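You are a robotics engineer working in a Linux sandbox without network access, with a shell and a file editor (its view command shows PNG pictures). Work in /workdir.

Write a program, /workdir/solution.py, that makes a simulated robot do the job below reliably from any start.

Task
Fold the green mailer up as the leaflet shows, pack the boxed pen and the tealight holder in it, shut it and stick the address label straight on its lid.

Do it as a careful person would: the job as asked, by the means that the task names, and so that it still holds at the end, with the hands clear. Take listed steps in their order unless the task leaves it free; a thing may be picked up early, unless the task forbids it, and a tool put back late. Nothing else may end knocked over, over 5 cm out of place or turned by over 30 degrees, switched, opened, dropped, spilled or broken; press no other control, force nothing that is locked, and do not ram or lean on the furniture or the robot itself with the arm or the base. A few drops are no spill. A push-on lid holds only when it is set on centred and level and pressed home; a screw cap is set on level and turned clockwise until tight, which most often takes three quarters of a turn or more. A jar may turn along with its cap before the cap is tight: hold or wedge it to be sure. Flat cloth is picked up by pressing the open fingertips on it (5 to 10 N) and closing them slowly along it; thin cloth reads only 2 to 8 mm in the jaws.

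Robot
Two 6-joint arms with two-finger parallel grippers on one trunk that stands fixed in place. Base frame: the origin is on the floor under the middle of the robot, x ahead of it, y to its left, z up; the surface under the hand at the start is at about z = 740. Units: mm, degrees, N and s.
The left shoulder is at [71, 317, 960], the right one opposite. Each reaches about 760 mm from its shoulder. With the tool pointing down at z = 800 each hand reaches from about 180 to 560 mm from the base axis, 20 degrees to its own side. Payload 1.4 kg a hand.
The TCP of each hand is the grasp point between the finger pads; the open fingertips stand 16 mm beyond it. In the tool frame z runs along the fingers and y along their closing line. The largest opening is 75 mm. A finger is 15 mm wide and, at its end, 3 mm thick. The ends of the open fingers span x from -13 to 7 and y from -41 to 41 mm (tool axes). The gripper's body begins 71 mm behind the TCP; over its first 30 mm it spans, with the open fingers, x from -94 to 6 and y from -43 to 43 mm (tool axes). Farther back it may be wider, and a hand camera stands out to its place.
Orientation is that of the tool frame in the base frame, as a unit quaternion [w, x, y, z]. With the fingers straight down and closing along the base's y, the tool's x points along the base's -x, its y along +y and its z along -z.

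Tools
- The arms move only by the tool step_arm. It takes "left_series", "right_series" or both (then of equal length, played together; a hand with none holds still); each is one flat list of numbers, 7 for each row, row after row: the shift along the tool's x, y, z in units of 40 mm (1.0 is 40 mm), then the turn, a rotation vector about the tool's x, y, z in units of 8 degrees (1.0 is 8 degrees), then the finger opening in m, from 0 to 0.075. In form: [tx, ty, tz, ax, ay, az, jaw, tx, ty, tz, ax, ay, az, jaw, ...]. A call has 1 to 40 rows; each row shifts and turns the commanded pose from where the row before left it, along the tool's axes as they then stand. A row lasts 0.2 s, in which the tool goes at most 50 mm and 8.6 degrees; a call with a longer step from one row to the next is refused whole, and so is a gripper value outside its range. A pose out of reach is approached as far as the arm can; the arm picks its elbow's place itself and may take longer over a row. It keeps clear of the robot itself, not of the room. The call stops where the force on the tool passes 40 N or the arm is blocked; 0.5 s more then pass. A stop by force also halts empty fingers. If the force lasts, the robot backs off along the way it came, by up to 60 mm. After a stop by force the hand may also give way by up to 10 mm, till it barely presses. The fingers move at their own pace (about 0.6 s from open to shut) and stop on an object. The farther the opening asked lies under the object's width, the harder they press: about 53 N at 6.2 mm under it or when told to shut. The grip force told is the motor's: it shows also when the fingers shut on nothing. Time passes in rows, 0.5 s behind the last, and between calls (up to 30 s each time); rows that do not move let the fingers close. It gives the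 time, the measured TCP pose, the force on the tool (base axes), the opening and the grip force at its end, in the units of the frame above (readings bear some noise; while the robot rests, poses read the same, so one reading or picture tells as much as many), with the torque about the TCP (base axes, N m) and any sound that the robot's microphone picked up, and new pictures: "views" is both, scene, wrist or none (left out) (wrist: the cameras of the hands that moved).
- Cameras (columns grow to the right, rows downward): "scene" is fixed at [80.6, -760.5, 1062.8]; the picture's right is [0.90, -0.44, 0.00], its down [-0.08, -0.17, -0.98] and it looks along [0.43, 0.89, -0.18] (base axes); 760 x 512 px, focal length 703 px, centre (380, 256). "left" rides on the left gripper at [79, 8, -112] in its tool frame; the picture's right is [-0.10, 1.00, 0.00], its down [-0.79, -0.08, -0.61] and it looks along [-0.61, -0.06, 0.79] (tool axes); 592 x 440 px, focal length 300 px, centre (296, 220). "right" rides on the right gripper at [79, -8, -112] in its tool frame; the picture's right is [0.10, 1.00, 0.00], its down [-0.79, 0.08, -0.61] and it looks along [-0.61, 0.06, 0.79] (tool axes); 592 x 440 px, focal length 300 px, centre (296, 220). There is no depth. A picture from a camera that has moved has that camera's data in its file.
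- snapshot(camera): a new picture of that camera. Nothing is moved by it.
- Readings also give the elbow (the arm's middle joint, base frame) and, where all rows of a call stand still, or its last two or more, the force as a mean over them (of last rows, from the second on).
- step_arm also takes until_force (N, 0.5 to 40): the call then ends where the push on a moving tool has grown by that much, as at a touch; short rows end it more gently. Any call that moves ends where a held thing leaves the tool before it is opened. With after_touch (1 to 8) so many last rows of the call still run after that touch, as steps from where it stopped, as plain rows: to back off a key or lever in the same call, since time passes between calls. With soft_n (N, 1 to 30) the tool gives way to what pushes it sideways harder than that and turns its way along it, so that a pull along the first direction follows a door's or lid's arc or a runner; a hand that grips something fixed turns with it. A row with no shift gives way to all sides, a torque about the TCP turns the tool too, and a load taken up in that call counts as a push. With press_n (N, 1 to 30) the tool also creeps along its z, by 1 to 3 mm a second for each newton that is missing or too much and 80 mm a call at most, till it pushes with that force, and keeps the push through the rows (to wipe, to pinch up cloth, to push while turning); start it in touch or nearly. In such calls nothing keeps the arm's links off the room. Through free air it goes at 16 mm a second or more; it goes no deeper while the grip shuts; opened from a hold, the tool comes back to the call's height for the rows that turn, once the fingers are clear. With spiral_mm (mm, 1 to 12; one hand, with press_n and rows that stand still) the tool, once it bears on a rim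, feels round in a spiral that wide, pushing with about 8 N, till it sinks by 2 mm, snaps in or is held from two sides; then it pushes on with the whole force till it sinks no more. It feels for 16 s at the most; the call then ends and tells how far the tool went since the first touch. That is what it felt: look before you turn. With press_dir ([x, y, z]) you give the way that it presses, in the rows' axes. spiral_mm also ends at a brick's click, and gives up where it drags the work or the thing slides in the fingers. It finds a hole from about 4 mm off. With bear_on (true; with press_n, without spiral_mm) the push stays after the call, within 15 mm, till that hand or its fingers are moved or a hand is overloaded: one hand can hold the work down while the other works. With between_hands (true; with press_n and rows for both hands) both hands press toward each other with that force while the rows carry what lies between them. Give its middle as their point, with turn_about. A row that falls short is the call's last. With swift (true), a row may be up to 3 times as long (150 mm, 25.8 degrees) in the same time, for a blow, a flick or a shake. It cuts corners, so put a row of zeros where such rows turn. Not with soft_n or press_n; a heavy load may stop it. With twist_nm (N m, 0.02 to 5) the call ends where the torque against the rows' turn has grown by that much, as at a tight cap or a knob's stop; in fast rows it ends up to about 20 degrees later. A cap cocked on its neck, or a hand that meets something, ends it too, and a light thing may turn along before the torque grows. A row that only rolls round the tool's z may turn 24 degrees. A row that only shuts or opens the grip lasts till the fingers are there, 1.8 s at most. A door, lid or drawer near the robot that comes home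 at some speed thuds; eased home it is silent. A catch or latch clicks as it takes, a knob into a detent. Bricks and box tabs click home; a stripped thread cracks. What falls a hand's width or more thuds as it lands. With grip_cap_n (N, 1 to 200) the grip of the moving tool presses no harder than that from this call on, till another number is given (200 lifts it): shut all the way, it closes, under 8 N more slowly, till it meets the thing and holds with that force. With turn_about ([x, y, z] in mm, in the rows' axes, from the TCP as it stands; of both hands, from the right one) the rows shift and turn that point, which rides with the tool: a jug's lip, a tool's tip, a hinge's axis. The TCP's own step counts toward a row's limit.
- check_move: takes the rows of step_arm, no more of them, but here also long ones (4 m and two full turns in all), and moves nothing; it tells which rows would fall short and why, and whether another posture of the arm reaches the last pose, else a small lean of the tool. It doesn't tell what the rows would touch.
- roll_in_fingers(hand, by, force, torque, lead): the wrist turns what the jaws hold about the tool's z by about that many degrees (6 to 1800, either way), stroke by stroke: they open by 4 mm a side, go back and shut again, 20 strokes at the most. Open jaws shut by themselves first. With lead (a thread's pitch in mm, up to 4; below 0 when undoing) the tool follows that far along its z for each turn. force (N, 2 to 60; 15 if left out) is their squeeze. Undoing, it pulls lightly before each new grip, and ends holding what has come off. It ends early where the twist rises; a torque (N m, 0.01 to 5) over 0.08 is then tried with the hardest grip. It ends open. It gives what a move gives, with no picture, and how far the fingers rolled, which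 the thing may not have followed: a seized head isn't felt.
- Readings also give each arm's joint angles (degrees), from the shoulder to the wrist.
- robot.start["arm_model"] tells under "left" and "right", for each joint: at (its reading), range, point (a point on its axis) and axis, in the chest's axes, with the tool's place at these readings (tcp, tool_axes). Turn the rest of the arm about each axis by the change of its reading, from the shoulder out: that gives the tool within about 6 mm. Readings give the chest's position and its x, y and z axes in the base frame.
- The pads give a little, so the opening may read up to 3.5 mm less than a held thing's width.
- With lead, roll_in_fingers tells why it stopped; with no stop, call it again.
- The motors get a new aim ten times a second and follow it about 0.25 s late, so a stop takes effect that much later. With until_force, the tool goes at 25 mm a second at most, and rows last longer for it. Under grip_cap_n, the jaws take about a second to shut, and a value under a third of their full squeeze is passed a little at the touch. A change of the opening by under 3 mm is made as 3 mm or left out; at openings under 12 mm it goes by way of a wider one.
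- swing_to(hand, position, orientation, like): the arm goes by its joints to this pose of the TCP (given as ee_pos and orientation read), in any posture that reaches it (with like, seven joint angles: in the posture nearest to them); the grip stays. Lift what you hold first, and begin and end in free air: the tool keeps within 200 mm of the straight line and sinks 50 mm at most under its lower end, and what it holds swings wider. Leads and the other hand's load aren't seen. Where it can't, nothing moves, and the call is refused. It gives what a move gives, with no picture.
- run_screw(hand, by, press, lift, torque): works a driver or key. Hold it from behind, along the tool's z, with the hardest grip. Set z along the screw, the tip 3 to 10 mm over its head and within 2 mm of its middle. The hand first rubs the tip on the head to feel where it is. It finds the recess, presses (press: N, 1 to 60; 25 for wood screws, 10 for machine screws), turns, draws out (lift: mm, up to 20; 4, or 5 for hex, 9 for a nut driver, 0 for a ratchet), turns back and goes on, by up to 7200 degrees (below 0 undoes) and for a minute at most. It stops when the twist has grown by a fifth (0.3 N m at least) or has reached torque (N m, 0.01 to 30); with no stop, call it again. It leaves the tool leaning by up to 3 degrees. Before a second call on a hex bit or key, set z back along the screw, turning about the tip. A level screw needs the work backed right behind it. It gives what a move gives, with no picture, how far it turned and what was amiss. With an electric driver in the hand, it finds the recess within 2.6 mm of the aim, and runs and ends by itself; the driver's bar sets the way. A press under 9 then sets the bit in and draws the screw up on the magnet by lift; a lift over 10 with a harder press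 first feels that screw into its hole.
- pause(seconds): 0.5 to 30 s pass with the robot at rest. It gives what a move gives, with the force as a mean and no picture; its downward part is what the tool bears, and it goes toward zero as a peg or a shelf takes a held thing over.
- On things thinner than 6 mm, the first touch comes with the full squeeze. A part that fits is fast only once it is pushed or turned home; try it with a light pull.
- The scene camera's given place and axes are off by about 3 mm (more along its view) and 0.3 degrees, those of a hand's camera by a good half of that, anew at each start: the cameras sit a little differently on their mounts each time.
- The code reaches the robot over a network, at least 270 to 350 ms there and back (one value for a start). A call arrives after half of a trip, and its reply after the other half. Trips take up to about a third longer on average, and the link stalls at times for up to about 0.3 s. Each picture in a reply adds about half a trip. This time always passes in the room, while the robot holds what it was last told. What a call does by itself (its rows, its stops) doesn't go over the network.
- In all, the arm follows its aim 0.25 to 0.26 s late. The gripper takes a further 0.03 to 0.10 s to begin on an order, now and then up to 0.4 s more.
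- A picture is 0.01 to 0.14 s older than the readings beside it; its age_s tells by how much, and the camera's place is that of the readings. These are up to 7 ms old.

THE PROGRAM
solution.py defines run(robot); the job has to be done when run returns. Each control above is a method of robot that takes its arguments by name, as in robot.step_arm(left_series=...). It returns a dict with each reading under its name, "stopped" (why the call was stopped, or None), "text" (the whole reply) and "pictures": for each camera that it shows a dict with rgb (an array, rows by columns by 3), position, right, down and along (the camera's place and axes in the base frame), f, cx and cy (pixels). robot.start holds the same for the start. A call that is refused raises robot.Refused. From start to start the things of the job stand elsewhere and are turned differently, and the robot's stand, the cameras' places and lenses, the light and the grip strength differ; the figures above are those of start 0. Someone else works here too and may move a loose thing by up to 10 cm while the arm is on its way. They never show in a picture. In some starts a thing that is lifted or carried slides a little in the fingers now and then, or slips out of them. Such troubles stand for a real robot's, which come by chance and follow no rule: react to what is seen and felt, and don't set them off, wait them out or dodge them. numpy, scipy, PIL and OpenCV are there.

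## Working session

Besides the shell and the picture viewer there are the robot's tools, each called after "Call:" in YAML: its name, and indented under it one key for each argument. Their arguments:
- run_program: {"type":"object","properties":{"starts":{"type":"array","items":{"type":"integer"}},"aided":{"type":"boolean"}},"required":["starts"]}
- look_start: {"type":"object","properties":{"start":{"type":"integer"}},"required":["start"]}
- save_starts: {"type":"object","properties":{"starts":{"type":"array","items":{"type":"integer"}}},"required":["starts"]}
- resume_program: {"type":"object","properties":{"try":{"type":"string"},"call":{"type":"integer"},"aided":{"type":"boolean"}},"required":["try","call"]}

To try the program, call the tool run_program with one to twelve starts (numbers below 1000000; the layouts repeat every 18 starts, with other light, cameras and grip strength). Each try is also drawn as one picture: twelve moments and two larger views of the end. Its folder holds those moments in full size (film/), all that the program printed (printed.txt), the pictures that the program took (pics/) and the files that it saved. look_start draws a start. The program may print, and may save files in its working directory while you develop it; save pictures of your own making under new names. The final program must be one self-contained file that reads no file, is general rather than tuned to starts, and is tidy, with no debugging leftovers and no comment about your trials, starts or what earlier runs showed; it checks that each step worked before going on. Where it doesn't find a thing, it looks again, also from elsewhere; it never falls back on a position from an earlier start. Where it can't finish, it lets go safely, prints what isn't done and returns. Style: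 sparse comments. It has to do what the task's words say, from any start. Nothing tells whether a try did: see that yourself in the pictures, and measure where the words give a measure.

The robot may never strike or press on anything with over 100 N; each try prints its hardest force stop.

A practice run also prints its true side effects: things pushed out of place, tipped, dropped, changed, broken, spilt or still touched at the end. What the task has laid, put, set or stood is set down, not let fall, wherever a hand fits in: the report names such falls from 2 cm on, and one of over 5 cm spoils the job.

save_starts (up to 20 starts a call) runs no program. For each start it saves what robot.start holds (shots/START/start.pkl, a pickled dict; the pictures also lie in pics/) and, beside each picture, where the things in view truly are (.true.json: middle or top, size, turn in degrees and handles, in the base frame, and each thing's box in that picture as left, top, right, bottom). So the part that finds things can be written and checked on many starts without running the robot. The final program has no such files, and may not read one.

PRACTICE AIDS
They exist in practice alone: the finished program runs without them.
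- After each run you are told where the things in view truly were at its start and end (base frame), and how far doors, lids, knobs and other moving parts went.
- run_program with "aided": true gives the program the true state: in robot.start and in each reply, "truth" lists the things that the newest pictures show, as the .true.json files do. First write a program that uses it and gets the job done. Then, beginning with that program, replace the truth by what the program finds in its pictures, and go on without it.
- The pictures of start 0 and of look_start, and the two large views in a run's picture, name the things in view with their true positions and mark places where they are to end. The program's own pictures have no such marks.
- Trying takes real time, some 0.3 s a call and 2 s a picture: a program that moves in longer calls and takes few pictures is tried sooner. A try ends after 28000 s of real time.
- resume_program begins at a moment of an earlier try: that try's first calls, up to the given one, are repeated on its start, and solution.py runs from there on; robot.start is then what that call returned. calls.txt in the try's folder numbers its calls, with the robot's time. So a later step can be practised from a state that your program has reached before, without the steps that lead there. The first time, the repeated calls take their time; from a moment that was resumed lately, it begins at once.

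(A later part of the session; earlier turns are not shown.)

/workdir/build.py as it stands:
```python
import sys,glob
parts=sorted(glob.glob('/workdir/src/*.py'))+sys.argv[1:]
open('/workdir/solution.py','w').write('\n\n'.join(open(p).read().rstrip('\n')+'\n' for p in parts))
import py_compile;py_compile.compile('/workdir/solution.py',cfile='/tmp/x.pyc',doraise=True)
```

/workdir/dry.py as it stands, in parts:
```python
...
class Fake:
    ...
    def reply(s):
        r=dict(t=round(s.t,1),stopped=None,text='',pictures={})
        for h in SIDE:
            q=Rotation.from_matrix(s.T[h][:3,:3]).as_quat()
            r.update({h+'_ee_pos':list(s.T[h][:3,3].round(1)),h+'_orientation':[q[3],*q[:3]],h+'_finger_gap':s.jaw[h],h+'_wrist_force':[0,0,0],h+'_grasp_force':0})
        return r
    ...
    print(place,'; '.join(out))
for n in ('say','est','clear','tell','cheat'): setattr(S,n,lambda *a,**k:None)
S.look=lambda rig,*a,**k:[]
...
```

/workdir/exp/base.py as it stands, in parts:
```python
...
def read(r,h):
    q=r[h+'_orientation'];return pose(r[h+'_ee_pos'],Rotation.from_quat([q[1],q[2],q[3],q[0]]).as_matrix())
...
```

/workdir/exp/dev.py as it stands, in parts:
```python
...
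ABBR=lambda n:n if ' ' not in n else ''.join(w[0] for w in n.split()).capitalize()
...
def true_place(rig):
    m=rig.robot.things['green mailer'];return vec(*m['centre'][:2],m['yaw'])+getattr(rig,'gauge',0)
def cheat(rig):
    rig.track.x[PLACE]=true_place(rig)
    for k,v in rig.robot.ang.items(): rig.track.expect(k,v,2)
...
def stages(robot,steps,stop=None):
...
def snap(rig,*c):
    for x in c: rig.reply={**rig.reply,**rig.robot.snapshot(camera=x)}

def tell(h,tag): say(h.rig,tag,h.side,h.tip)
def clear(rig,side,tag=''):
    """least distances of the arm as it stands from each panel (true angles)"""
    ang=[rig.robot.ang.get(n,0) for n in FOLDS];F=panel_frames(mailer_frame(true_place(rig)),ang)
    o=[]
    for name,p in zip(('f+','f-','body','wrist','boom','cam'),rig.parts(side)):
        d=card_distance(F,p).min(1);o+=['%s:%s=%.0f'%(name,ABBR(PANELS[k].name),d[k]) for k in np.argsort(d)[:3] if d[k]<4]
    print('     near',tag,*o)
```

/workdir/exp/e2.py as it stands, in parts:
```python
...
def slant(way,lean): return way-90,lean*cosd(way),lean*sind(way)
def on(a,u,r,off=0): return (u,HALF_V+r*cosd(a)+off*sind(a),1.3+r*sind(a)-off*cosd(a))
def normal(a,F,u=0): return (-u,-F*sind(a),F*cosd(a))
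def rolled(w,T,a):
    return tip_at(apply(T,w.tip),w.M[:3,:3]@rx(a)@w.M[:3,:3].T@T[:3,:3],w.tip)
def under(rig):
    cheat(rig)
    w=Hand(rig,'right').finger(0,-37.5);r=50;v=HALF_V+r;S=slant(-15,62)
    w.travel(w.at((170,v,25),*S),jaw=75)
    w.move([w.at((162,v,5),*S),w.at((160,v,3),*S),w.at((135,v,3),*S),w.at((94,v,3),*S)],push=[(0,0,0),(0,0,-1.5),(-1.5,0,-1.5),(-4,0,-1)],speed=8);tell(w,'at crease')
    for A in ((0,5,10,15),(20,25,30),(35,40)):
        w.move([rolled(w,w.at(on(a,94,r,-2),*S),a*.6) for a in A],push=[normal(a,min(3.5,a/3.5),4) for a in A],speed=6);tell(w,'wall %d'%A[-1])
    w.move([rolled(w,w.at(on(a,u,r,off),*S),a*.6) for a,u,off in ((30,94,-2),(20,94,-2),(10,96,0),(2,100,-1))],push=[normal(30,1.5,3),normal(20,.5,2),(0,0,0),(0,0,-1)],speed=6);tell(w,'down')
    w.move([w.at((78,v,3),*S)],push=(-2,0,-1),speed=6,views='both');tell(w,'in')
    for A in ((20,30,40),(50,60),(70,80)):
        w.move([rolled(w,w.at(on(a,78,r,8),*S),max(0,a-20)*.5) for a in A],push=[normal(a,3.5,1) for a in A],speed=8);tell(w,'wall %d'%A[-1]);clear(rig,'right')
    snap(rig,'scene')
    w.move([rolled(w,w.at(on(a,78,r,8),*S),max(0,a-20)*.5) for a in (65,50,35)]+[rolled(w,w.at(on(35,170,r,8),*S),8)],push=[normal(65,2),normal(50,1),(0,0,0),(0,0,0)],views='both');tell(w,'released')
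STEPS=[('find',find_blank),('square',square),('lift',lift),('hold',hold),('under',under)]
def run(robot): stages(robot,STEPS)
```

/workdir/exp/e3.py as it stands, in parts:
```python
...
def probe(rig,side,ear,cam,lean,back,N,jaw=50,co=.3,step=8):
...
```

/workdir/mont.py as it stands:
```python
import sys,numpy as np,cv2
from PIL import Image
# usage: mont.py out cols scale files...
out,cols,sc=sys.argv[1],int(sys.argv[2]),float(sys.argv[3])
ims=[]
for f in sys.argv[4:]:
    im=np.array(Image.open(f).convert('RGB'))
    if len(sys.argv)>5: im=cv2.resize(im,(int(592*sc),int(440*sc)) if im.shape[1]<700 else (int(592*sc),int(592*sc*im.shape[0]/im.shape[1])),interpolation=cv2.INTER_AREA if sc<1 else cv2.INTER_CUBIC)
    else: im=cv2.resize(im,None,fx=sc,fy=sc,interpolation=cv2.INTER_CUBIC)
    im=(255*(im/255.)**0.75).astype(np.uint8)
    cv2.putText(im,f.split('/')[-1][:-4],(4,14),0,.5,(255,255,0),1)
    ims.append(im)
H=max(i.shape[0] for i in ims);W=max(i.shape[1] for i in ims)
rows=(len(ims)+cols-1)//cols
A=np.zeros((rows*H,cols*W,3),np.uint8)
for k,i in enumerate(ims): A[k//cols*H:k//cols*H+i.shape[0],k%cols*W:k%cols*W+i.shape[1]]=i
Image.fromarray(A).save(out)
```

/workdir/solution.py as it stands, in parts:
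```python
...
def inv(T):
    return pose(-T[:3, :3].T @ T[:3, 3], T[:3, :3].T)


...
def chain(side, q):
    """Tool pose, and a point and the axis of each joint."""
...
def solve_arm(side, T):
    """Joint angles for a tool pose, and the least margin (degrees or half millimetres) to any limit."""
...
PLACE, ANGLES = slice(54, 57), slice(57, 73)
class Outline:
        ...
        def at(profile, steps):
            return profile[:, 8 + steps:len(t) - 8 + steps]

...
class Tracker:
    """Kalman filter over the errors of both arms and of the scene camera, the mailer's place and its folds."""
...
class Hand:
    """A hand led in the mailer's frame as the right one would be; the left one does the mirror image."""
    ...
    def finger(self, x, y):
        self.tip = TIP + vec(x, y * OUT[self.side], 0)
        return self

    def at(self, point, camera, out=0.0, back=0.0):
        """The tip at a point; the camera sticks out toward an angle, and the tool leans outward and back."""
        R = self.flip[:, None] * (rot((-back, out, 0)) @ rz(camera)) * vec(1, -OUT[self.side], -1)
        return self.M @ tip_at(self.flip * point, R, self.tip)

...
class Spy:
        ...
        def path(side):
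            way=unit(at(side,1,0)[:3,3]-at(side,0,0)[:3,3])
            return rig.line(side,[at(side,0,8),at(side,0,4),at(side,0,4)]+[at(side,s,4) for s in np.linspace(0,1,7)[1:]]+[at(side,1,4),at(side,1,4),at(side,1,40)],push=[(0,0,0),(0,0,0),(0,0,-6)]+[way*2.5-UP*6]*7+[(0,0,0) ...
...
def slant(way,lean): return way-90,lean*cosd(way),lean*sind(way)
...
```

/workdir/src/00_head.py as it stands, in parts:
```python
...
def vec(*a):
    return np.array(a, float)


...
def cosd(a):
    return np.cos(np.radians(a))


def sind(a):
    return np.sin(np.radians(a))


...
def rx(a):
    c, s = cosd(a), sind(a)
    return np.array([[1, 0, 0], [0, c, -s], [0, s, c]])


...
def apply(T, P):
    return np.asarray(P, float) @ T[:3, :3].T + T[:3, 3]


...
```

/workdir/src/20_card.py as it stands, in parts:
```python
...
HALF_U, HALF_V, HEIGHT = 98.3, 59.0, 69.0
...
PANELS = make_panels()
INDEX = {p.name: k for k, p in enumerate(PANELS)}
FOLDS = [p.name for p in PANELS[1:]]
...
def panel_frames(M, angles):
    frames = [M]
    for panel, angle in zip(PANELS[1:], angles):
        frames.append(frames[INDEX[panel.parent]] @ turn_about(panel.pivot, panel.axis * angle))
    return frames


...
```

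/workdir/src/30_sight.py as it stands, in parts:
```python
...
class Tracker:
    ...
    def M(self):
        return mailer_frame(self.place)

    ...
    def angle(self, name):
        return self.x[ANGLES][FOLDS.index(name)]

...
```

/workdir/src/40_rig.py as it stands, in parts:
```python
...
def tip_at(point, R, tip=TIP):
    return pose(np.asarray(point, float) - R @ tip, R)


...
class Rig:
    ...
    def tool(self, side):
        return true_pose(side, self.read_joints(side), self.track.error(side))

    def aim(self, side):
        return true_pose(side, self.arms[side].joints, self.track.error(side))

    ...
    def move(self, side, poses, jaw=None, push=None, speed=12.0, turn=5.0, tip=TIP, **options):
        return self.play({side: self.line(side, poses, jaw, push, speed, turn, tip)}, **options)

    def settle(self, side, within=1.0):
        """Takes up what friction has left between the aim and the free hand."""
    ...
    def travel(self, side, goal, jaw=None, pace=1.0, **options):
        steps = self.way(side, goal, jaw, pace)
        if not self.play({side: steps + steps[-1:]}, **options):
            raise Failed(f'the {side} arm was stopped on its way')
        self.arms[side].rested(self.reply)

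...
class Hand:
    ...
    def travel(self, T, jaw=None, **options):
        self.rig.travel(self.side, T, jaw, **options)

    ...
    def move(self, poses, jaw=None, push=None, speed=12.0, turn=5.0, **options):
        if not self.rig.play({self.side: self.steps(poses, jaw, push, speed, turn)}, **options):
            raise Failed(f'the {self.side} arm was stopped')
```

```bash
cd /workdir && python3 mont.py tmp/m.png 2 1.0 runs/031_start3/film/09_114s.png runs/031_start3/film/11_122s.png runs/031_start3/pics/042_right.png runs/031_start3/pics/042_scene.png && python3 - <<'E'
import sys;sys.path.insert(0,'/workdir')
from solution import *
np.set_printoptions(precision=1,suppress=True,linewidth=200)
class R: pass
rig=R();rig.track=Tracker();rig.track.x[PLACE]=(355.4,-11.4,-86.4)
w=Hand(rig,'right').finger(0,-37.5)
for way,lean in((-15,62),(-22,62),(-30,60),(-35,55)):
  S=slant(way,lean)
  for u in (162,130,94):
    T=w.at((u,109,3),*S);q,m=solve_arm('right',T)
    _,pts,ax=chain('right',q)
    J=np.r_[np.cross(ax,T[:3,3]-pts).T/1000,ax.T]
    # force error for 1 Nm friction on each joint
    Ji=np.linalg.inv(J.T)
    print(way,lean,u,q,'%.0f'%m,np.linalg.norm(Ji[:3],axis=0))
E
```

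```text
-15 62 162 [ -2.1  54.   96.   13.1  60.6 -19.2] 27 [2.3 3.9 6.1 6.5 0.7 4.5]
-15 62 130 [  2.2  53.   99.4   3.8  59.1 -27.2] 29 [2.3 3.8 5.9 6.1 0.9 4.2]
-15 62 94 [  7.   52.6 101.6  -4.9  56.9 -35.3] 31 [2.3 3.8 5.7 5.6 1.2 3.7]
-22 62 162 [ -2.3  50.5 105.9  -3.9  58.  -31.6] 30 [2.4 3.8 5.5 6.  1.1 4.1]
-22 62 130 [  2.2  50.1 108.4 -11.9  55.8 -38.6] 32 [2.4 3.8 5.4 5.6 1.3 3.6]
-22 62 94 [  7.2  50.2 109.8 -19.1  52.8 -45.6] 35 [2.4 3.8 5.3 5.1 1.5 3.1]
-30 60 162 [ -1.6  47.1 114.3 -17.4  51.8 -42.8] 36 [2.6 3.9 5.1 5.3 1.5 3.3]
-30 60 130 [  3.1  47.  115.9 -23.5  48.9 -48.5] 39 [2.6 3.9 5.  5.  1.7 3. ]
-30 60 94 [  8.4  47.4 116.6 -28.7  45.3 -54.2] 43 [2.6 3.9 5.  4.7 1.8 2.6]
-35 55 162 [  0.2  44.1 116.8 -17.7  44.2 -47. ] 44 [2.6 3.9 5.  4.8 1.6 2.9]
-35 55 130 [  5.   44.1 117.8 -22.2  41.3 -52.1] 47 [2.6 3.9 4.9 4.7 1.7 2.6]
-35 55 94 [ 10.3  44.6 117.9 -26.1  37.7 -57.2] 50 [2.6 3.9 4.9 4.5 1.8 2.4]
```

View /workdir/tmp/m.png

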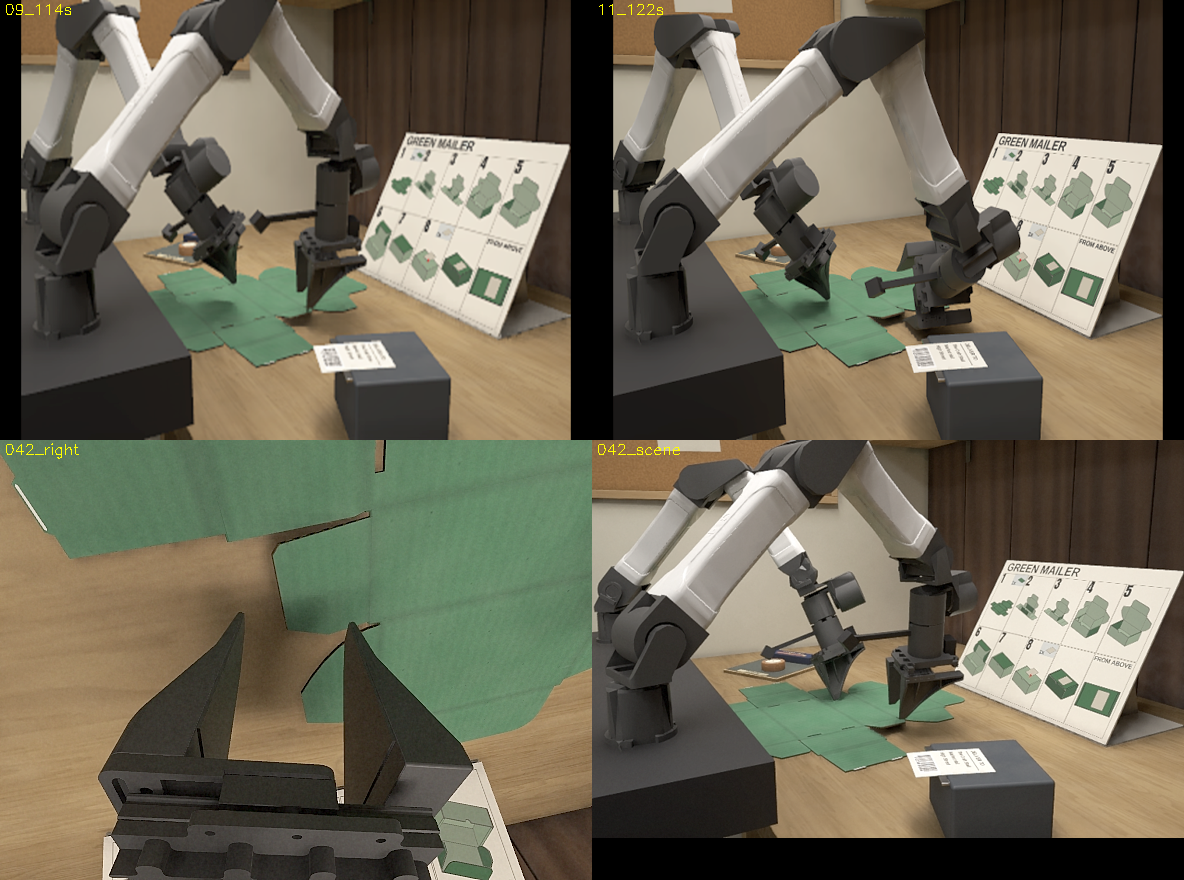

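```bash
cd /workdir
python3 - <<'E'
import re
s=open('/workdir/exp/e2.py').read()
s=s.replace("STEPS=[","""def probe(rig):
    cheat(rig)
    w=Hand(rig,'right').finger(0,-37.5);r=50;v=HALF_V+r;S=slant(-15,62)
    w.travel(w.at((170,v,25),*S),jaw=75)
    w.move([w.at((162,v,5),*S),w.at((160,v,3),*S)],push=[(0,0,0),(0,0,-1.5)],speed=8);tell(w,'down')
    for u in (152,144,136,128,120,112,104,96):
        try: w.move([w.at((u,v,3),*S)],push=(-1.5,0,-1.5),speed=8)
        except Failed: print('stop')
        tell(w,'u');print('    T',rig.reply['right_wrist_torque'],rig.reply['right_grasp_force'],'FL',rig.reply['left_wrist_force'])
    snap(rig,'scene','right','left')
STEPS=[""").replace("('under',under)]","('probe',probe)]")
open('/workdir/exp/e2.py','w').write(s)
E
python3 build.py exp/dev.py exp/e2.py
```

```text
(no output)
```

Call:
resume_program:
  try: "031_start3"
  call: 33
  aided: true

```text
start 3: the program ran to its end; ended at 132 s after 13 calls; force stops 0; side effects: ml box is still touched; ml box right back ear is still touched; picture: runs/032_start3/film.png
truly, at the start (base frame, mm): green mailer middle [384.0, -3.0, 741.0], turned -75.0 degrees; boxed pen middle [456.0, 402.0, 758.0], turned -58.0 degrees; green mailer inside top [387.0, -2.0, 743.0], turned -75.0 degrees; tealight holder middle [388.0, 339.0, 759.0], turned -60.0 degrees; address label middle [360.0, -433.0, 815.0], turned -111.0 degrees; green mailer right front ear middle [326.0, -144.0, 741.0], turned to -0.0 degrees (shut 90.0, open 0.0); green mailer front wall middle [294.0, -27.0, 741.0], turned to 0.0 degrees (shut 90.0, open 0.0); green mailer right outer wall middle [418.0, -131.0, 741.0], turned to -0.0 degrees (shut 90.0, open 0.0); green mailer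 left inner wall middle [330.0, 198.0, 741.0], turned to 0.0 degrees (shut 90.0, open 0.0); green mailer left wall top middle [339.0, 162.0, 741.0], turned to 0.0 degrees (shut 90.0, open 0.0); green mailer right wall top middle [428.0, -168.0, 741.0], turned to 0.0 degrees (shut 90.0, open 0.0); green mailer left outer wall middle [349.0, 126.0, 741.0], turned to -0.0 degrees (shut 90.0, open 0.0); green mailer right inner wall middle [437.0, -204.0, 741.0], turned to 0.0 degrees (shut 90.0, open 0.0); green mailer left back ear middle [441.0, 138.0, 741.0], turned to 0.0 degrees (shut 90.0, open 0.0); green mailer left front ear middle [263.0, 91.0, 741.0], turned to -0.0 degrees (shut 90.0, open 0.0); green mailer right back ear middle [504.0, -96.0, 741.0], turned to 0.0 degrees (shut 90.0, open 0.0)
truly, at the end (base frame, mm): green mailer middle [349.0, -9.0, 741.0], turned -86.0 degrees; boxed pen middle [456.0, 402.0, 758.0], turned -58.0 degrees; green mailer inside top [353.0, -8.0, 743.0], turned -86.0 degrees; tealight holder middle [388.0, 339.0, 759.0], turned -60.0 degrees; address label middle [360.0, -433.0, 815.0], turned -111.0 degrees; green mailer right back ear middle [449.0, -121.0, 753.0], turned to 25.4 degrees (shut 90.0, open 0.0); green mailer back wall middle [442.0, -2.0, 741.0], turned to 0.0 degrees (shut 90.0, open 0.0); green mailer right lid wing middle [542.0, -109.0, 742.0], turned to 0.0 degrees (shut 90.0, open 0.0); green mailer front wall middle [256.0, -15.0, 742.0], turned to 0.0 degrees (shut 90.0, open 0.0); green mailer right outer wall middle [358.0, -141.0, 741.0], turned to 0.0 degrees (shut 90.0, open 0.0); green mailer left outer wall middle [340.0, 124.0, 741.0], turned to 0.0 degrees (shut 90.0, open 0.0); green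 mailer lid middle [534.0, 4.0, 742.0], turned to -0.0 degrees (shut 90.0, open 0.0); green mailer left back ear middle [433.0, 119.0, 742.0], turned to 0.0 degrees (shut 90.0, open 0.0); green mailer right wall top middle [360.0, -179.0, 742.0], turned to 0.1 degrees (shut 90.0, open 0.0); green mailer left front ear middle [249.0, 106.0, 742.0], turned to 0.0 degrees (shut 90.0, open 0.0); green mailer right inner wall middle [363.0, -216.0, 742.0], turned to -0.0 degrees (shut 90.0, open 0.0)
truly, parts that move: green mailer right front ear turns from 90 (shut) to 0 (open) degrees: -0 at the start, -0 to -0 on the way, 0 at the end; green mailer front wall turns from 90 (shut) to 0 (open) degrees: 0 at the start, 0 to 0 on the way, 0 at the end; green mailer right outer wall turns from 90 (shut) to 0 (open) degrees: -0 at the start, -0 to -0 on the way, 0 at the end; green mailer left inner wall turns from 90 (shut) to 0 (open) degrees: 0 at the start, 0 to 0 on the way, -0 at the end; green mailer left wall top turns from 90 (shut) to 0 (open) degrees: 0 at the start, 0 to 0.2 on the way, 0.2 at the end; green mailer right wall top turns from 90 (shut) to 0 (open) degrees: 0 at the start, 0 to 0.1 on the way, 0.1 at the end; green mailer left outer wall turns from 90 (shut) to 0 (open) degrees: -0 at the start, -0 to -0 on the way, 0 at the end; green mailer right inner wall turns from 90 (shut) to 0 (open) degrees: 0 at the start, 0 to 0 on the way, -0 at the end
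resume 116.3_[3 off 0.4
35 down aim [160. 109.   3.] got [161.3 107.4   3.2] F [ 1.8 -1.2  3.1] gap 74.7 dM [0. 0. 0.] Rbe=13
36 u aim [152. 109.   3.] got [157.3 109.4   4.1] F [ 3.6  3.6 -1.3] gap 74.7 dM [0. 0. 0.] Rbe=13
    T [-0.16, 0.01, -0.03] 0.0 FL [-3.8, 1.0, 17.0]
37 u aim [144. 109.   3.] got [145.7 110.2   4. ] F [ 3.3  4.1 -1.5] gap 74.7 dM [0. 0. 0.] Rbe=13
    T [-0.08, 0.01, 0.11] 0.1 FL [-4.0, 1.5, 18.0]
38 u aim [136. 109.   3.] got [138.7 110.3   3.9] F [10.4  1.7  7.5] gap 75.1 dM [0. 0. 0.] Rbe=13
    T [-0.57, 0.05, 0.14] 0.2 FL [-3.3, 1.6, 16.9]
39 u aim [128. 109.   3.] got [128.2 109.1   3.8] F [1.9 1.8 0. ] gap 75.1 dM [0. 0. 0.] Rbe=13
    T [0.07, 0.02, 0.07] 0.0 FL [-4.0, 1.4, 16.3]
40 u aim [120. 109.   3.] got [122.4 109.3   3.7] F [ 2.3  1.9 -1.2] gap 75.1 dM [0. 0. 0.] Rbe=15
    T [0.06, 0.06, 0.04] 0.1 FL [-4.2, 1.9, 18.4]
41 u aim [112. 109.   3.] got [115.7 110.9   3.8] F [3.5 2.7 1.8] gap 74.7 dM [0. 0. 0.] Rbe=18
    T [-0.15, 0.06, 0.04] 0.1 FL [-3.9, 1.2, 18.1]
42 u aim [104. 109.   3.] got [106.1 110.7   3.5] F [3.2 1.2 2.8] gap 74.7 dM [0. 0. 0.] Rbe=23
    T [-0.09, 0.01, 0.04] 0.0 FL [-2.9, 1.2, 16.6]
43 u aim [ 96. 109.   3.] got [100.9 111.3   3.8] F [4.8 3.  0. ] gap 74.7 dM [0. 0. 0.] Rbe=25
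    T [-0.12, 0.01, 0.11] 0.2 FL [-3.8, 1.1, 17.7]
   ! 44  taken
   ! 45  taken
   ! 46  taken
== probe done: call 46 t 130
```

```bash
cd /workdir
python3 - <<'E'
import re
s=open('/workdir/exp/e2.py').read()
a=s.index("def under(rig):");b=s.index("STEPS=[")
s=s[:a]+"""def under(rig):
    cheat(rig)
    w=Hand(rig,'right').finger(0,-37.5);r=50;v=HALF_V+r;S=slant(-15,62)
    w.travel(w.at((170,v,25),*S),jaw=75)
    w.move([w.at((158,v,7),*S)],speed=8);rig.settle('right');tell(w,'low')
    w.move([w.at((110,v,7),*S),w.at((97,v,5),*S),w.at((94,v,4),*S)],push=[(0,0,0),(-1,0,0),(-2,0,0)],speed=8);tell(w,'at crease')
    for A in ((2,5,10,15),(20,25,30),(35,40)):
        w.move([rolled(w,w.at(on(a,94,r,-2),*S),a*.6) for a in A],push=[normal(a,min(3.5,a/3.5),2) for a in A],speed=6);tell(w,'wall %d'%A[-1])
    snap(rig,'scene','right')
    w.move([rolled(w,w.at(on(a,u,r,off),*S),a*.6) for a,u,off in ((30,94,-2),(20,94,-2),(10,96,0),(6,100,0))],push=[normal(30,1.5,2),normal(20,.5,1),(0,0,0),(0,0,0)],speed=6);tell(w,'down')
    w.move([w.at((78,v,6.5),*S)],push=(-1,0,0),speed=6,views='both');tell(w,'in')
    for A in ((20,30,40),(50,60),(70,80)):
        w.move([rolled(w,w.at(on(a,78,r,8),*S),max(0,a-20)*.5) for a in A],push=[normal(a,3.5,1) for a in A],speed=8);tell(w,'wall %d'%A[-1]);clear(rig,'right')
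    snap(rig,'scene')
    w.move([rolled(w,w.at(on(a,78,r,8),*S),max(0,a-20)*.5) for a in (65,50,35)]+[rolled(w,w.at(on(35,170,r,8),*S),8)],push=[normal(65,2),normal(50,1),(0,0,0),(0,0,0)],views='both');tell(w,'released')
"""+s[b:].replace("('probe',probe)","('under',under)")
open('/workdir/exp/e2.py','w').write(s)
E
python3 build.py exp/dev.py exp/e2.py
```

```text
(no output)
```

Call:
resume_program:
  try: "031_start3"
  call: 33
  aided: true

```text
start 3: the program ran to its end; ended at 144 s after 15 calls; force stops 0; side effects: ml box is still touched; picture: runs/033_start3/film.png
truly, at the start (base frame, mm): green mailer middle [384.0, -3.0, 741.0], turned -75.0 degrees; boxed pen middle [456.0, 402.0, 758.0], turned -58.0 degrees; green mailer inside top [387.0, -2.0, 743.0], turned -75.0 degrees; tealight holder middle [388.0, 339.0, 759.0], turned -60.0 degrees; address label middle [360.0, -433.0, 815.0], turned -111.0 degrees; green mailer right front ear middle [326.0, -144.0, 741.0], turned to -0.0 degrees (shut 90.0, open 0.0); green mailer front wall middle [294.0, -27.0, 741.0], turned to 0.0 degrees (shut 90.0, open 0.0); green mailer right outer wall middle [418.0, -131.0, 741.0], turned to -0.0 degrees (shut 90.0, open 0.0); green mailer left inner wall middle [330.0, 198.0, 741.0], turned to 0.0 degrees (shut 90.0, open 0.0); green mailer left wall top middle [339.0, 162.0, 741.0], turned to 0.0 degrees (shut 90.0, open 0.0); green mailer right wall top middle [428.0, -168.0, 741.0], turned to 0.0 degrees (shut 90.0, open 0.0); green mailer left outer wall middle [349.0, 126.0, 741.0], turned to -0.0 degrees (shut 90.0, open 0.0); green mailer right inner wall middle [437.0, -204.0, 741.0], turned to 0.0 degrees (shut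 90.0, open 0.0); green mailer left back ear middle [441.0, 138.0, 741.0], turned to 0.0 degrees (shut 90.0, open 0.0); green mailer left front ear middle [263.0, 91.0, 741.0], turned to -0.0 degrees (shut 90.0, open 0.0); green mailer right back ear middle [504.0, -96.0, 741.0], turned to 0.0 degrees (shut 90.0, open 0.0)
truly, at the end (base frame, mm): green mailer middle [349.0, -9.0, 741.0], turned -86.0 degrees; boxed pen middle [456.0, 402.0, 758.0], turned -58.0 degrees; green mailer inside top [353.0, -8.0, 743.0], turned -86.0 degrees; tealight holder middle [388.0, 339.0, 759.0], turned -60.0 degrees; address label middle [360.0, -433.0, 815.0], turned -111.0 degrees; green mailer right back ear middle [444.0, -122.0, 762.0], turned to 16.0 degrees (shut 90.0, open 0.0); green mailer back wall middle [440.0, -2.0, 756.0], turned to 24.6 degrees (shut 90.0, open 0.0); green mailer right lid wing middle [532.0, -108.0, 794.0], turned to 0.0 degrees (shut 90.0, open 0.0); green mailer front wall middle [256.0, -15.0, 742.0], turned to 0.0 degrees (shut 90.0, open 0.0); green mailer right wall top middle [362.0, -179.0, 742.0], turned to 0.1 degrees (shut 90.0, open 0.0); green mailer right outer wall middle [359.0, -141.0, 741.0], turned to 0.0 degrees (shut 90.0, open 0.0); green mailer right inner wall middle [365.0, -216.0, 742.0], turned to -0.0 degrees (shut 90.0, open 0.0); green mailer left outer wall middle [340.0, 124.0, 742.0], turned to 0.1 degrees (shut 90.0, open 0.0); green mailer left back ear middle [429.0, 119.0, 755.0], turned to 0.0 degrees (shut 90.0, open 0.0); green mailer lid middle [523.0, 4.0, 794.0], turned to -0.5 degrees (shut 90.0, open 0.0); green mailer left front ear middle [249.0, 106.0, 742.0], turned to 0.0 degrees (shut 90.0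, open 0.0)
truly, parts that move: green mailer right front ear turns from 90 (shut) to 0 (open) degrees: -0 at the start, -0 to -0 on the way, -0 at the end; green mailer front wall turns from 90 (shut) to 0 (open) degrees: 0 at the start, 0 to 0 on the way, 0 at the end; green mailer right outer wall turns from 90 (shut) to 0 (open) degrees: -0 at the start, -0 to -0 on the way, 0 at the end; green mailer left inner wall turns from 90 (shut) to 0 (open) degrees: 0 at the start, 0 to 0 on the way, 0 at the end; green mailer left wall top turns from 90 (shut) to 0 (open) degrees: 0 at the start, 0 to 0.2 on the way, 0.2 at the end; green mailer right wall top turns from 90 (shut) to 0 (open) degrees: 0 at the start, 0 to 0.1 on the way, 0.1 at the end; green mailer left outer wall turns from 90 (shut) to 0 (open) degrees: -0 at the start, -0 to 0.1 on the way, 0.1 at the end; green mailer right inner wall turns from 90 (shut) to 0 (open) degrees: 0 at the start, 0 to 0 on the way, -0 at the end
resume 116.3_[3 off 0.4
35 low aim [158. 109.   7.] got [157.5 109.1   7.3] F [ 1.  -0.1  0.5] gap 75.1 dM [0. 0. 0.] Rbe=13
36 at crease aim [ 94. 109.   4.] got [ 99.1 109.6   3.7] F [5.3 1.  1.6] gap 74.7 dM [0. 0. 0.] Rbe=27
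37 wall 15 aim [ 94.  106.8  16.2] got [ 96.8 109.7  11.7] F [ 2.5  6.1 -7.4] gap 75.1 dM [0. 0. 0.] Rbe=30 back=7
38 wall 30 aim [ 94.  101.3  28. ] got [ 97.6 107.3  19.2] F [ 0.3  6.4 -7.5] gap 75.1 dM [0. 0. 0.] Rbe=32 back=14
39 wall 40 aim [94. 96. 35.] got [ 99.3 104.   23.9] F [ 0.5  5.6 -6.4] gap 75.1 dM [0. 0. 0.] Rbe=32 back=19
   ! 40  taken
   ! 41  taken
42 down aim [100.  108.7   6.5] got [101.2 108.    4.2] F [-1.7 -6.6  2.3] gap 75.1 dM [0. 0. 0.] Rbe=23 back=5
43 in aim [ 78.  109.    6.5] got [ 88.3 111.1   3.6] F [ 5.3 -7.4  3.7] gap 75.1 dM [0. 0. 0.] Rbe=27 back=7
44 wall 40 aim [ 78.  102.4  27.3] got [ 87.1 110.4  15.2] F [ 1.8  6.2 -6.5] gap 75.1 dM [1. 1. 0.] Rbe=32 back=18
     near  f-:Rbe=-1 f-:back=-0
45 wall 60 aim [78.  90.9 40.6] got [ 87.8 102.6  30.1] F [ 0.7  9.1 -8.5] gap 75.1 dM [0. 1. 0.] Rbe=34 back=38
     near  f-:Rbe=-1 f-:back=-0
46 wall 80 aim [78.  75.6 49.2] got [88.1 87.4 42.1] F [ 1.4  5.4 -0.7] gap 75.1 dM [0. 0. 0.] Rbe=34 back=61
     near  f-:back=-0 f-:Rbe=0
   ! 47  taken
48 released aim [170.  104.5  23.4] got [170.4 104.9  22.7] F [-1.5 -0.8  0.6] gap 75.1 dM [0. 0. 0.] Rbe=16 back=24
== under done: call 48 t 143
```

```bash
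cd /workdir
cat tmp/maps.py | head -50; python3 tmp/maps.py
```

```text
import pickle,json,numpy as np,cv2,sys
from PIL import Image
out=[]
for s in range(18):
    d=pickle.load(open(f'shots/{s}/start.pkl','rb'));p=d['pictures']['scene']
    k=.3
    y,x=np.meshgrid(np.arange(620,-620,-1/k),np.arange(880,60,-1/k))
    P=np.stack([x,y,x*0+741],-1)-p['position'];z=P@p['along']
    im=cv2.remap(cv2.GaussianBlur(p['rgb'],(0,0),.7),np.float32(p['cx']-.5+p['f']*(P@p['right'])/z),np.float32(p['cy']-.5+p['f']*(P@p['down'])/z),cv2.INTER_LINEAR)
    im=(255*(im/255.)**.8).astype(np.uint8)
    for X in range(100,900,100):
        for Y in range(-600,601,100): cv2.circle(im,(int((620-Y)*k),int((880-X)*k)),1,(255,0,0) if Y else (255,255,0),-1)
    cv2.putText(im,str(s),(4,14),0,.5,(255,255,0),1);out.append(im)
out+=[out[0]*0]*2
Image.fromarray(np.vstack([np.hstack(out[i*4:i*4+4]) for i in range(5)])).save('tmp/o.png')
```

View /workdir/tmp/o.png

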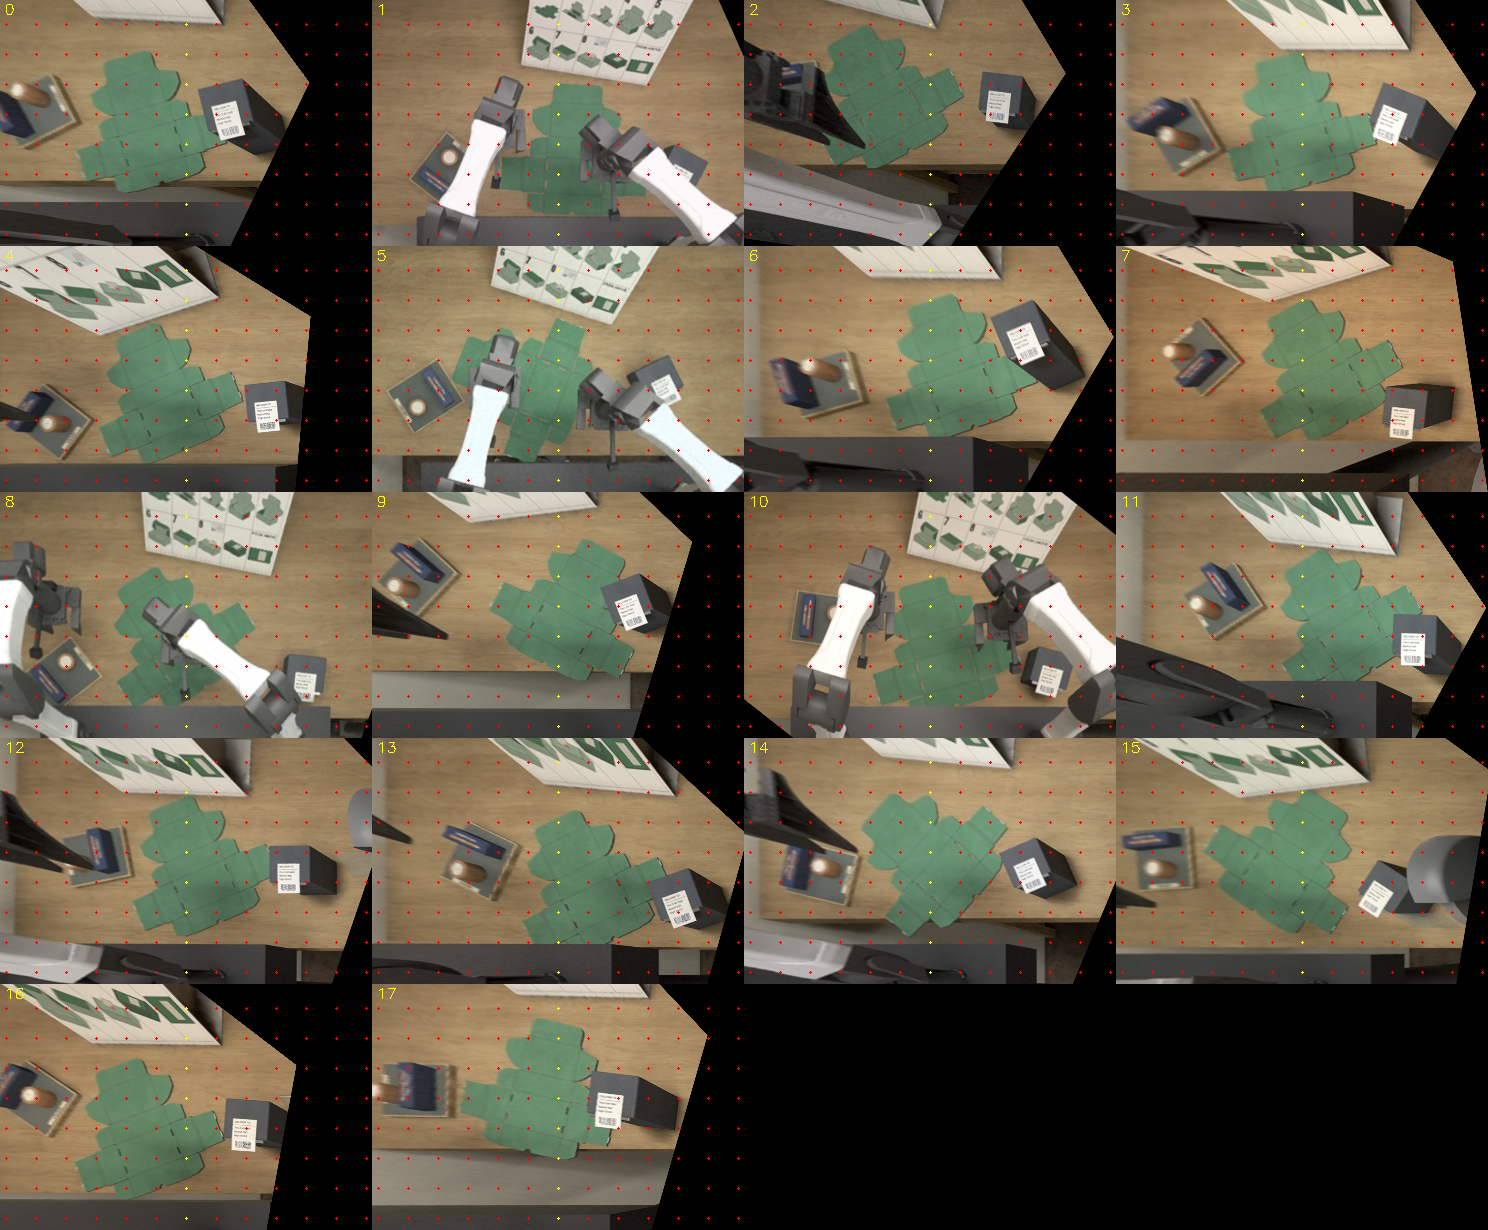

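```bash
cd /workdir && cat > src/45_fold.py <<'E'
# ---------------------------------------------------------------- bending a crease

SPRING = 0.06
GIVE = 0.5


def set_after(angle):
    """Where a crease comes to rest after it was bent so far."""
    return max(0.0, 0.6 * (angle - 15))


def bend_for(rest):
    return 15 + rest / 0.6


class Crease:
    """Places round the crease of a panel, in a hand's frame."""

    def __init__(self, hand, name, **folds):
        track, panel = hand.rig.track, PANELS[INDEX[name]]
        angles = [folds.get(fold, track.angle(fold)) for fold in FOLDS]
        F = panel_frames(np.eye(4), angles)[INDEX[panel.parent]]
        self.origin = hand.flip * apply(F, (panel.corners[0] + panel.corners[-1]) / 2)
        self.flat, self.up = hand.flip * (F[:3, :3] @ -panel.normals[-1]), hand.flip * F[:3, 2]
        self.along = np.cross(self.flat, self.up)
        self.along *= np.sign(self.along[np.abs(self.along).argmax()])
        self.length, self.rest = np.linalg.norm(panel.corners[0] - panel.corners[-1]), max(0.0, track.angle(name))

    def radial(self, a):
        return cosd(a) * self.flat + sind(a) * self.up

    def normal(self, a):
        return self.radial(a + 90)

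    def point(self, a, radius, along=0.0, behind=0.0):
        return self.origin + radius * self.radial(a) + along * self.along - behind * self.normal(a)

    def force(self, a, radius):
        return SPRING * self.length * max(0.0, a - max(self.rest, set_after(a))) / radius


def sweep(hand, stroke, angles, chunk=3, extra=0.0, most=8.0, report=None):
    """Plays stroke(angle) = (pose, push, way) and adds to the push along the way till the tip keeps up."""
    rig = hand.rig
    for first in range(0, len(angles), chunk):
        poses, pushes, ways = zip(*[stroke(a) for a in angles[first:first + chunk]])
        hand.move(poses, push=[push + extra * way for push, way in zip(pushes, ways)], speed=8)
        lag = (apply(rig.aim(hand.side), hand.tip) - apply(rig.tool(hand.side), hand.tip)) @ hand.force(ways[-1])
        if report:
            report(angles[first:first + chunk][-1], pushes[-1] @ ways[-1] + extra, lag)
        extra = np.clip(extra + 0.25 * lag, -most, most)
    return extra
E
python3 - <<'E'
s=open('/workdir/exp/e2.py').read()
a=s.index("def on(a,u,r");
s=s[:a]+"""def rolled(w,T,a):
    return tip_at(apply(T,w.tip),w.M[:3,:3]@rx(a)@w.M[:3,:3].T@T[:3,:3],w.tip)
def rep(w):
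    def f(a,F,lag):
        s=w.rig.robot;Mi=inv(w.rig.track.M)
        print('  %d a=%d F=%.1f lag=%.1f'%(s.n,a,F,lag),'got',apply(Mi@w.rig.tool(w.side),w.tip),'dM',true_place(w.rig)-w.rig.track.place,' '.join('%s=%d'%(ABBR(k),v) for k,v in s.ang.items() if abs(v)>=2))
    return f
def fork(rig):
    cheat(rig)
    w=Hand(rig,'right').finger(0,-37.5);r=50;v=HALF_V+r;S=slant(-15,62);c=Crease(w,'back')
    w.travel(w.at((170,v,25),*S),jaw=75)
    w.move([w.at((158,v,7),*S)],speed=8);rig.settle('right')
    w.move([w.at((110,v,7),*S),w.at((97,v,5),*S),w.at((94,v,4),*S)],push=[(0,0,0),(-1,0,0),(-2,0,0)],speed=8);tell(w,'at crease')
    def stroke(u,behind,roll):
        return lambda a:(rolled(w,w.at(c.point(a,r,u,behind-GIVE*c.force(a,r)),*S),roll(a)),c.force(a,r)*c.normal(a)+vec(-2,0,0),c.normal(a))
    sweep(w,stroke(94,-1,lambda a:.6*a),[4,8,12,16,20,24,28,32],2,report=rep(w))
    w.move([rolled(w,w.at(c.point(a,r,u),*S),a*.6) for a,u in ((20,94),(12,96),(7,100))],push=[c.normal(20)*2,(0,0,0),(0,0,0)],speed=6);tell(w,'down')
    c.rest=10
    w.move([w.at((80,v,7),*S)],push=(-2,0,0),speed=6,views='both');tell(w,'in')
    sweep(w,stroke(80,7,lambda a:max(0,a-20)*.5),np.arange(20,86,8),2,report=rep(w));clear(rig,'right')
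    snap(rig,'scene')
    w.move([rolled(w,w.at(c.point(a,r,82,8),*S),max(0,a-20)*.5) for a in (70,55,40,30)]+[rolled(w,w.at(c.point(30,r,175,8),*S),5)],push=[c.normal(70)*4,c.normal(55)*2,(0,0,0),(0,0,0),(0,0,0)],views='both');tell(w,'released')
def over(rig):
    cheat(rig)
    w=Hand(rig,'right');r=52;S=slant(0,55);c=Crease(w,'back');a0=c.rest-15
    w.travel(w.at(c.point(a0,r,175,6),*S),jaw=0)
    w.move([w.at(c.point(a0,r,72,6),*S)],speed=8);tell(w,'in');clear(rig,'right')
    def stroke(a):
        F=c.force(a,r);down=np.interp(a,(85,110,150),(0,.8,.3))
        return w.at(c.point(a,r,72,7-GIVE*F),*S),F*(c.normal(a)-down*c.radial(a)),c.normal(a)
    extra=sweep(w,stroke,np.arange(c.rest,112,9),2,report=rep(w));clear(rig,'right');clear(rig,'left');snap(rig,'scene')
    h=Hand(rig,'left');H=(-20,15,-35)
    h.move([h.at((0,28,4),*H),h.at((10,5,25),*H),h.at((120,-70,90),*H),h.at((230,-70,130),*H)],push=(0,0,0),speed=25);tell(w,'left gone')
    sweep(w,stroke,np.arange(117,156,6),2,extra,report=rep(w));clear(rig,'right');snap(rig,'scene')
    A=(140,125,110,95,80,65);c.rest=80
    w.move([stroke(a)[0] for a in A]+[w.at(c.point(60,r,175,7),*S)],push=[stroke(a)[1] for a in A]+[(0,0,0)],views='both');tell(w,'released')
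STEPS=[('find',find_blank),('square',square),('lift',lift),('hold',hold),('fork',fork),('over',over)]
def run(robot): stages(robot,STEPS)
"""
open('/workdir/exp/e2.py','w').write(s)
E
python3 build.py exp/dev.py exp/e2.py && sed -i "s/^for n in ('say','est','clear','tell','cheat'): setattr(S,n,lambda \*a,\*\*k:None)/for n in ('say','est','clear','tell','cheat','rep'): setattr(S,n,lambda *a,**k:None)/" dry.py && python3 dry.py hold 349,-9,-86
```

```text
(349, -9, -86) hold 33 (6s); fork 26 (29s); over 15 (33s)
```

Call:
resume_program:
  try: "031_start3"
  call: 33
  aided: true

```text
start 3: the program ran to its end; ended at 174 s after 31 calls; force stops 0; side effects: none; picture: runs/034_start3/film.png
truly, at the start (base frame, mm): green mailer middle [384.0, -3.0, 741.0], turned -75.0 degrees; boxed pen middle [456.0, 402.0, 758.0], turned -58.0 degrees; green mailer inside top [387.0, -2.0, 743.0], turned -75.0 degrees; tealight holder middle [388.0, 339.0, 759.0], turned -60.0 degrees; address label middle [360.0, -433.0, 815.0], turned -111.0 degrees; green mailer right front ear middle [326.0, -144.0, 741.0], turned to -0.0 degrees (shut 90.0, open 0.0); green mailer front wall middle [294.0, -27.0, 741.0], turned to 0.0 degrees (shut 90.0, open 0.0); green mailer right outer wall middle [418.0, -131.0, 741.0], turned to -0.0 degrees (shut 90.0, open 0.0); green mailer left inner wall middle [330.0, 198.0, 741.0], turned to 0.0 degrees (shut 90.0, open 0.0); green mailer left wall top middle [339.0, 162.0, 741.0], turned to 0.0 degrees (shut 90.0, open 0.0); green mailer right wall top middle [428.0, -168.0, 741.0], turned to 0.0 degrees (shut 90.0, open 0.0); green mailer left outer wall middle [349.0, 126.0, 741.0], turned to -0.0 degrees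 (shut 90.0, open 0.0); green mailer right inner wall middle [437.0, -204.0, 741.0], turned to 0.0 degrees (shut 90.0, open 0.0); green mailer left back ear middle [441.0, 138.0, 741.0], turned to 0.0 degrees (shut 90.0, open 0.0); green mailer left front ear middle [263.0, 91.0, 741.0], turned to -0.0 degrees (shut 90.0, open 0.0); green mailer right back ear middle [504.0, -96.0, 741.0], turned to 0.0 degrees (shut 90.0, open 0.0)
truly, at the end (base frame, mm): green mailer middle [359.0, 9.0, 741.0], turned -98.0 degrees; boxed pen middle [457.0, 403.0, 758.0], turned -57.0 degrees; green mailer inside top [363.0, 8.0, 743.0], turned -98.0 degrees; tealight holder middle [389.0, 340.0, 759.0], turned -59.0 degrees; address label middle [360.0, -433.0, 815.0], turned -111.0 degrees; green mailer right back ear middle [417.0, -122.0, 770.0], turned to 15.3 degrees (shut 90.0, open 0.0); green mailer right lid wing middle [489.0, -124.0, 831.0], turned to -9.1 degrees (shut 90.0, open 0.0); green mailer right wall top middle [334.0, -161.0, 742.0], turned to 0.5 degrees (shut 90.0, open 0.0); green mailer right inner wall middle [329.0, -197.0, 742.0], turned to -0.1 degrees (shut 90.0, open 0.0); green mailer right outer wall middle [340.0, -123.0, 742.0], turned to 0.0 degrees (shut 90.0, open 0.0); green mailer left front ear middle [285.0, 142.0, 742.0], turned to 1.3 degrees (shut 90.0, open 0.0); green mailer back wall middle [441.0, -3.0, 767.0], turned to 46.8 degrees (shut 90.0, open 0.0); green mailer lid middle [503.0, -12.0, 834.0], turned to 0.5 degrees (shut 90.0, open 0.0); green mailer left inner wall middle [389.0, 215.0, 742.0], turned to 0.6 degrees (shut 90.0, open 0.0); green mailer left wall top middle [383.0, 178.0, 742.0], turned to 0.5 degrees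 (shut 90.0, open 0.0); green mailer left outer wall middle [378.0, 140.0, 742.0], turned to 0.1 degrees (shut 90.0, open 0.0)
truly, parts that move: green mailer right front ear turns from 90 (shut) to 0 (open) degrees: -0 at the start, -0 to 0.3 on the way, 0.3 at the end; green mailer front wall turns from 90 (shut) to 0 (open) degrees: 0 at the start, 0 to 0.1 on the way, 0.1 at the end; green mailer right outer wall turns from 90 (shut) to 0 (open) degrees: -0 at the start, -0.1 to -0 on the way, 0 at the end; green mailer left inner wall turns from 90 (shut) to 0 (open) degrees: 0 at the start, 0 to 0.7 on the way, 0.6 at the end; green mailer left wall top turns from 90 (shut) to 0 (open) degrees: 0 at the start, 0 to 0.9 on the way, 0.5 at the end; green mailer right wall top turns from 90 (shut) to 0 (open) degrees: 0 at the start, 0 to 1.2 on the way, 0.5 at the end; green mailer left outer wall turns from 90 (shut) to 0 (open) degrees: -0 at the start, -0 to 2.2 on the way, 0.1 at the end; green mailer right inner wall turns from 90 (shut) to 0 (open) degrees: 0 at the start, -0.1 to 0 on the way, -0.1 at the end
0. 0.] Rbe=28 back=2
  38 a=16 F=4.5 lag=5.3 got [ 96.9 109.   13. ] dM [0. 0. 0.] Rbe=31 back=8
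  39 a=24 F=6.5 lag=6.7 got [ 96.5 107.9  19.1] dM [0. 0. 0.] Rbe=32 back=14
  40 a=32 F=8.9 lag=5.8 got [ 96.2 104.2  26.8] dM [0. 0. 0.] Rbe=33 back=25
41 down aim [100.  108.6   7.4] got [101.3 108.9   5.8] F [-1.1 -3.9  0.8] gap 75.1 dM [0. 0. 0.] Rbe=23 back=7
42 in aim [ 80. 109.   7.] got [ 86.6 109.1   3.8] F [ 4.3 -2.3  0.6] gap 75.1 dM [0. 0. 0.] Rbe=27 back=8
  43 a=28 F=4.1 lag=9.0 got [ 85.5 108.5  11.8] dM [0. 1. 0.] Rbe=30 back=18
  44 a=44 F=8.3 lag=10.2 got [ 84.8 103.7  24.7] dM [0. 1. 0.] Rbe=32 back=34
  45 a=60 F=12.3 lag=4.7 got [84.1 89.3 37.9] dM [0. 1. 0.] Rbe=32 back=59
  46 a=76 F=14.9 lag=0.2 got [83.8 72.4 43.9] dM [0. 1. 0.] Rbe=30 back=82 lid=-2 Rw=-2
  47 a=84 F=15.7 lag=0.2 got [83.6 66.  45. ] dM [0. 1. 0.] Rbe=30 back=90 lid=-5 Rw=-5
     near  f+:Rw=-1 f-:Rbe=-1 f-:back=-1 body:Rw=2
   ! 48  taken
49 released aim [175.  106.3  19.4] got [175.4 106.6  19.1] F [-1.6 -3.4  1.9] gap 75.1 dM [0. 1. 0.] Rbe=15 back=38
== fork done: call 49 t 144
51 in aim [ 72.  109.1  16.4] got [ 86.  115.6  12.5] F [ 5.3  4.4 -1.3] gap 0.0 dM [2. 0. 2.] Rbe=19 back=40
     near  f+:Rbe=-1 f+:Rw=-1 body:Rw=-7
  52 a=47 F=2.0 lag=7.9 got [ 83.4 102.2  27.8] dM [3. 1. 4.] Rbe=34 back=52
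  53 a=65 F=7.9 lag=8.9 got [82.8 89.1 35.9] dM [3. 1. 4.] Rbe=32 back=66 lid=-3 Rw=-12
  54 a=83 F=13.5 lag=13.0 got [82.8 78.7 38.3] dM [3. 1. 4.] Rbe=23 back=79 lid=-6 Rw=-23
  55 a=101 F=18.3 lag=1.9 got [82.1 56.2 32.9] dM [-1.  3.  2.] Rbe=16 back=98 Rw=-28
  56 a=110 F=19.6 lag=6.0 got [81.6 55.7 30.9] dM [-1.  3.  2.] Rbe=15 back=98 Rw=-25
     near  f+:Rbe=-1 f+:back=0 f-:Rbe=-1 f-:back=0 body:Rw=-7
     near  f+:base=-1 f-:base=-1
   ! 57  taken
58 left gone aim [72.  42.  50.5] got [ 77.2 -23.4   4. ] F [1.7 1.  1.9] gap 0.0 dM [-49.  26. -27.] tilt 3 z 748.0 Lo=2 Rbe=15 back=57 Rw=-7
  59 a=123 F=20.7 lag=-69.6 got [ 77.3 -24.2   2.8] dM [-52.  27. -28.] Lo=2 Rbe=15 back=56 Rw=-7
  60 a=135 F=5.8 lag=-24.2 got [79.3 11.8 14.3] dM [-41.  24. -25.] Lo=2 Rbe=15 back=55 Rw=-8
  61 a=147 F=6.8 lag=-23.5 got [79.4  5.6  7.5] dM [-45.  26. -26.] Lo=2 Rbe=15 back=55 Rw=-8
  62 a=153 F=7.4 lag=-23.9 got [79.5  3.   2.2] dM [-47.  26. -27.] Lo=2 Rbe=15 back=55 Rw=-8
     near  f+:Rw=1 body:Rw=-10
   ! 63  taken
64 released aim [175.   91.1  42.8] got [174.5  90.9  42.8] F [-1.1 -3.3  0.4] gap 0.0 dM [ 10.  17. -12.] Rbe=15 back=46 Rw=-9
== over done: call 64 t 174
```

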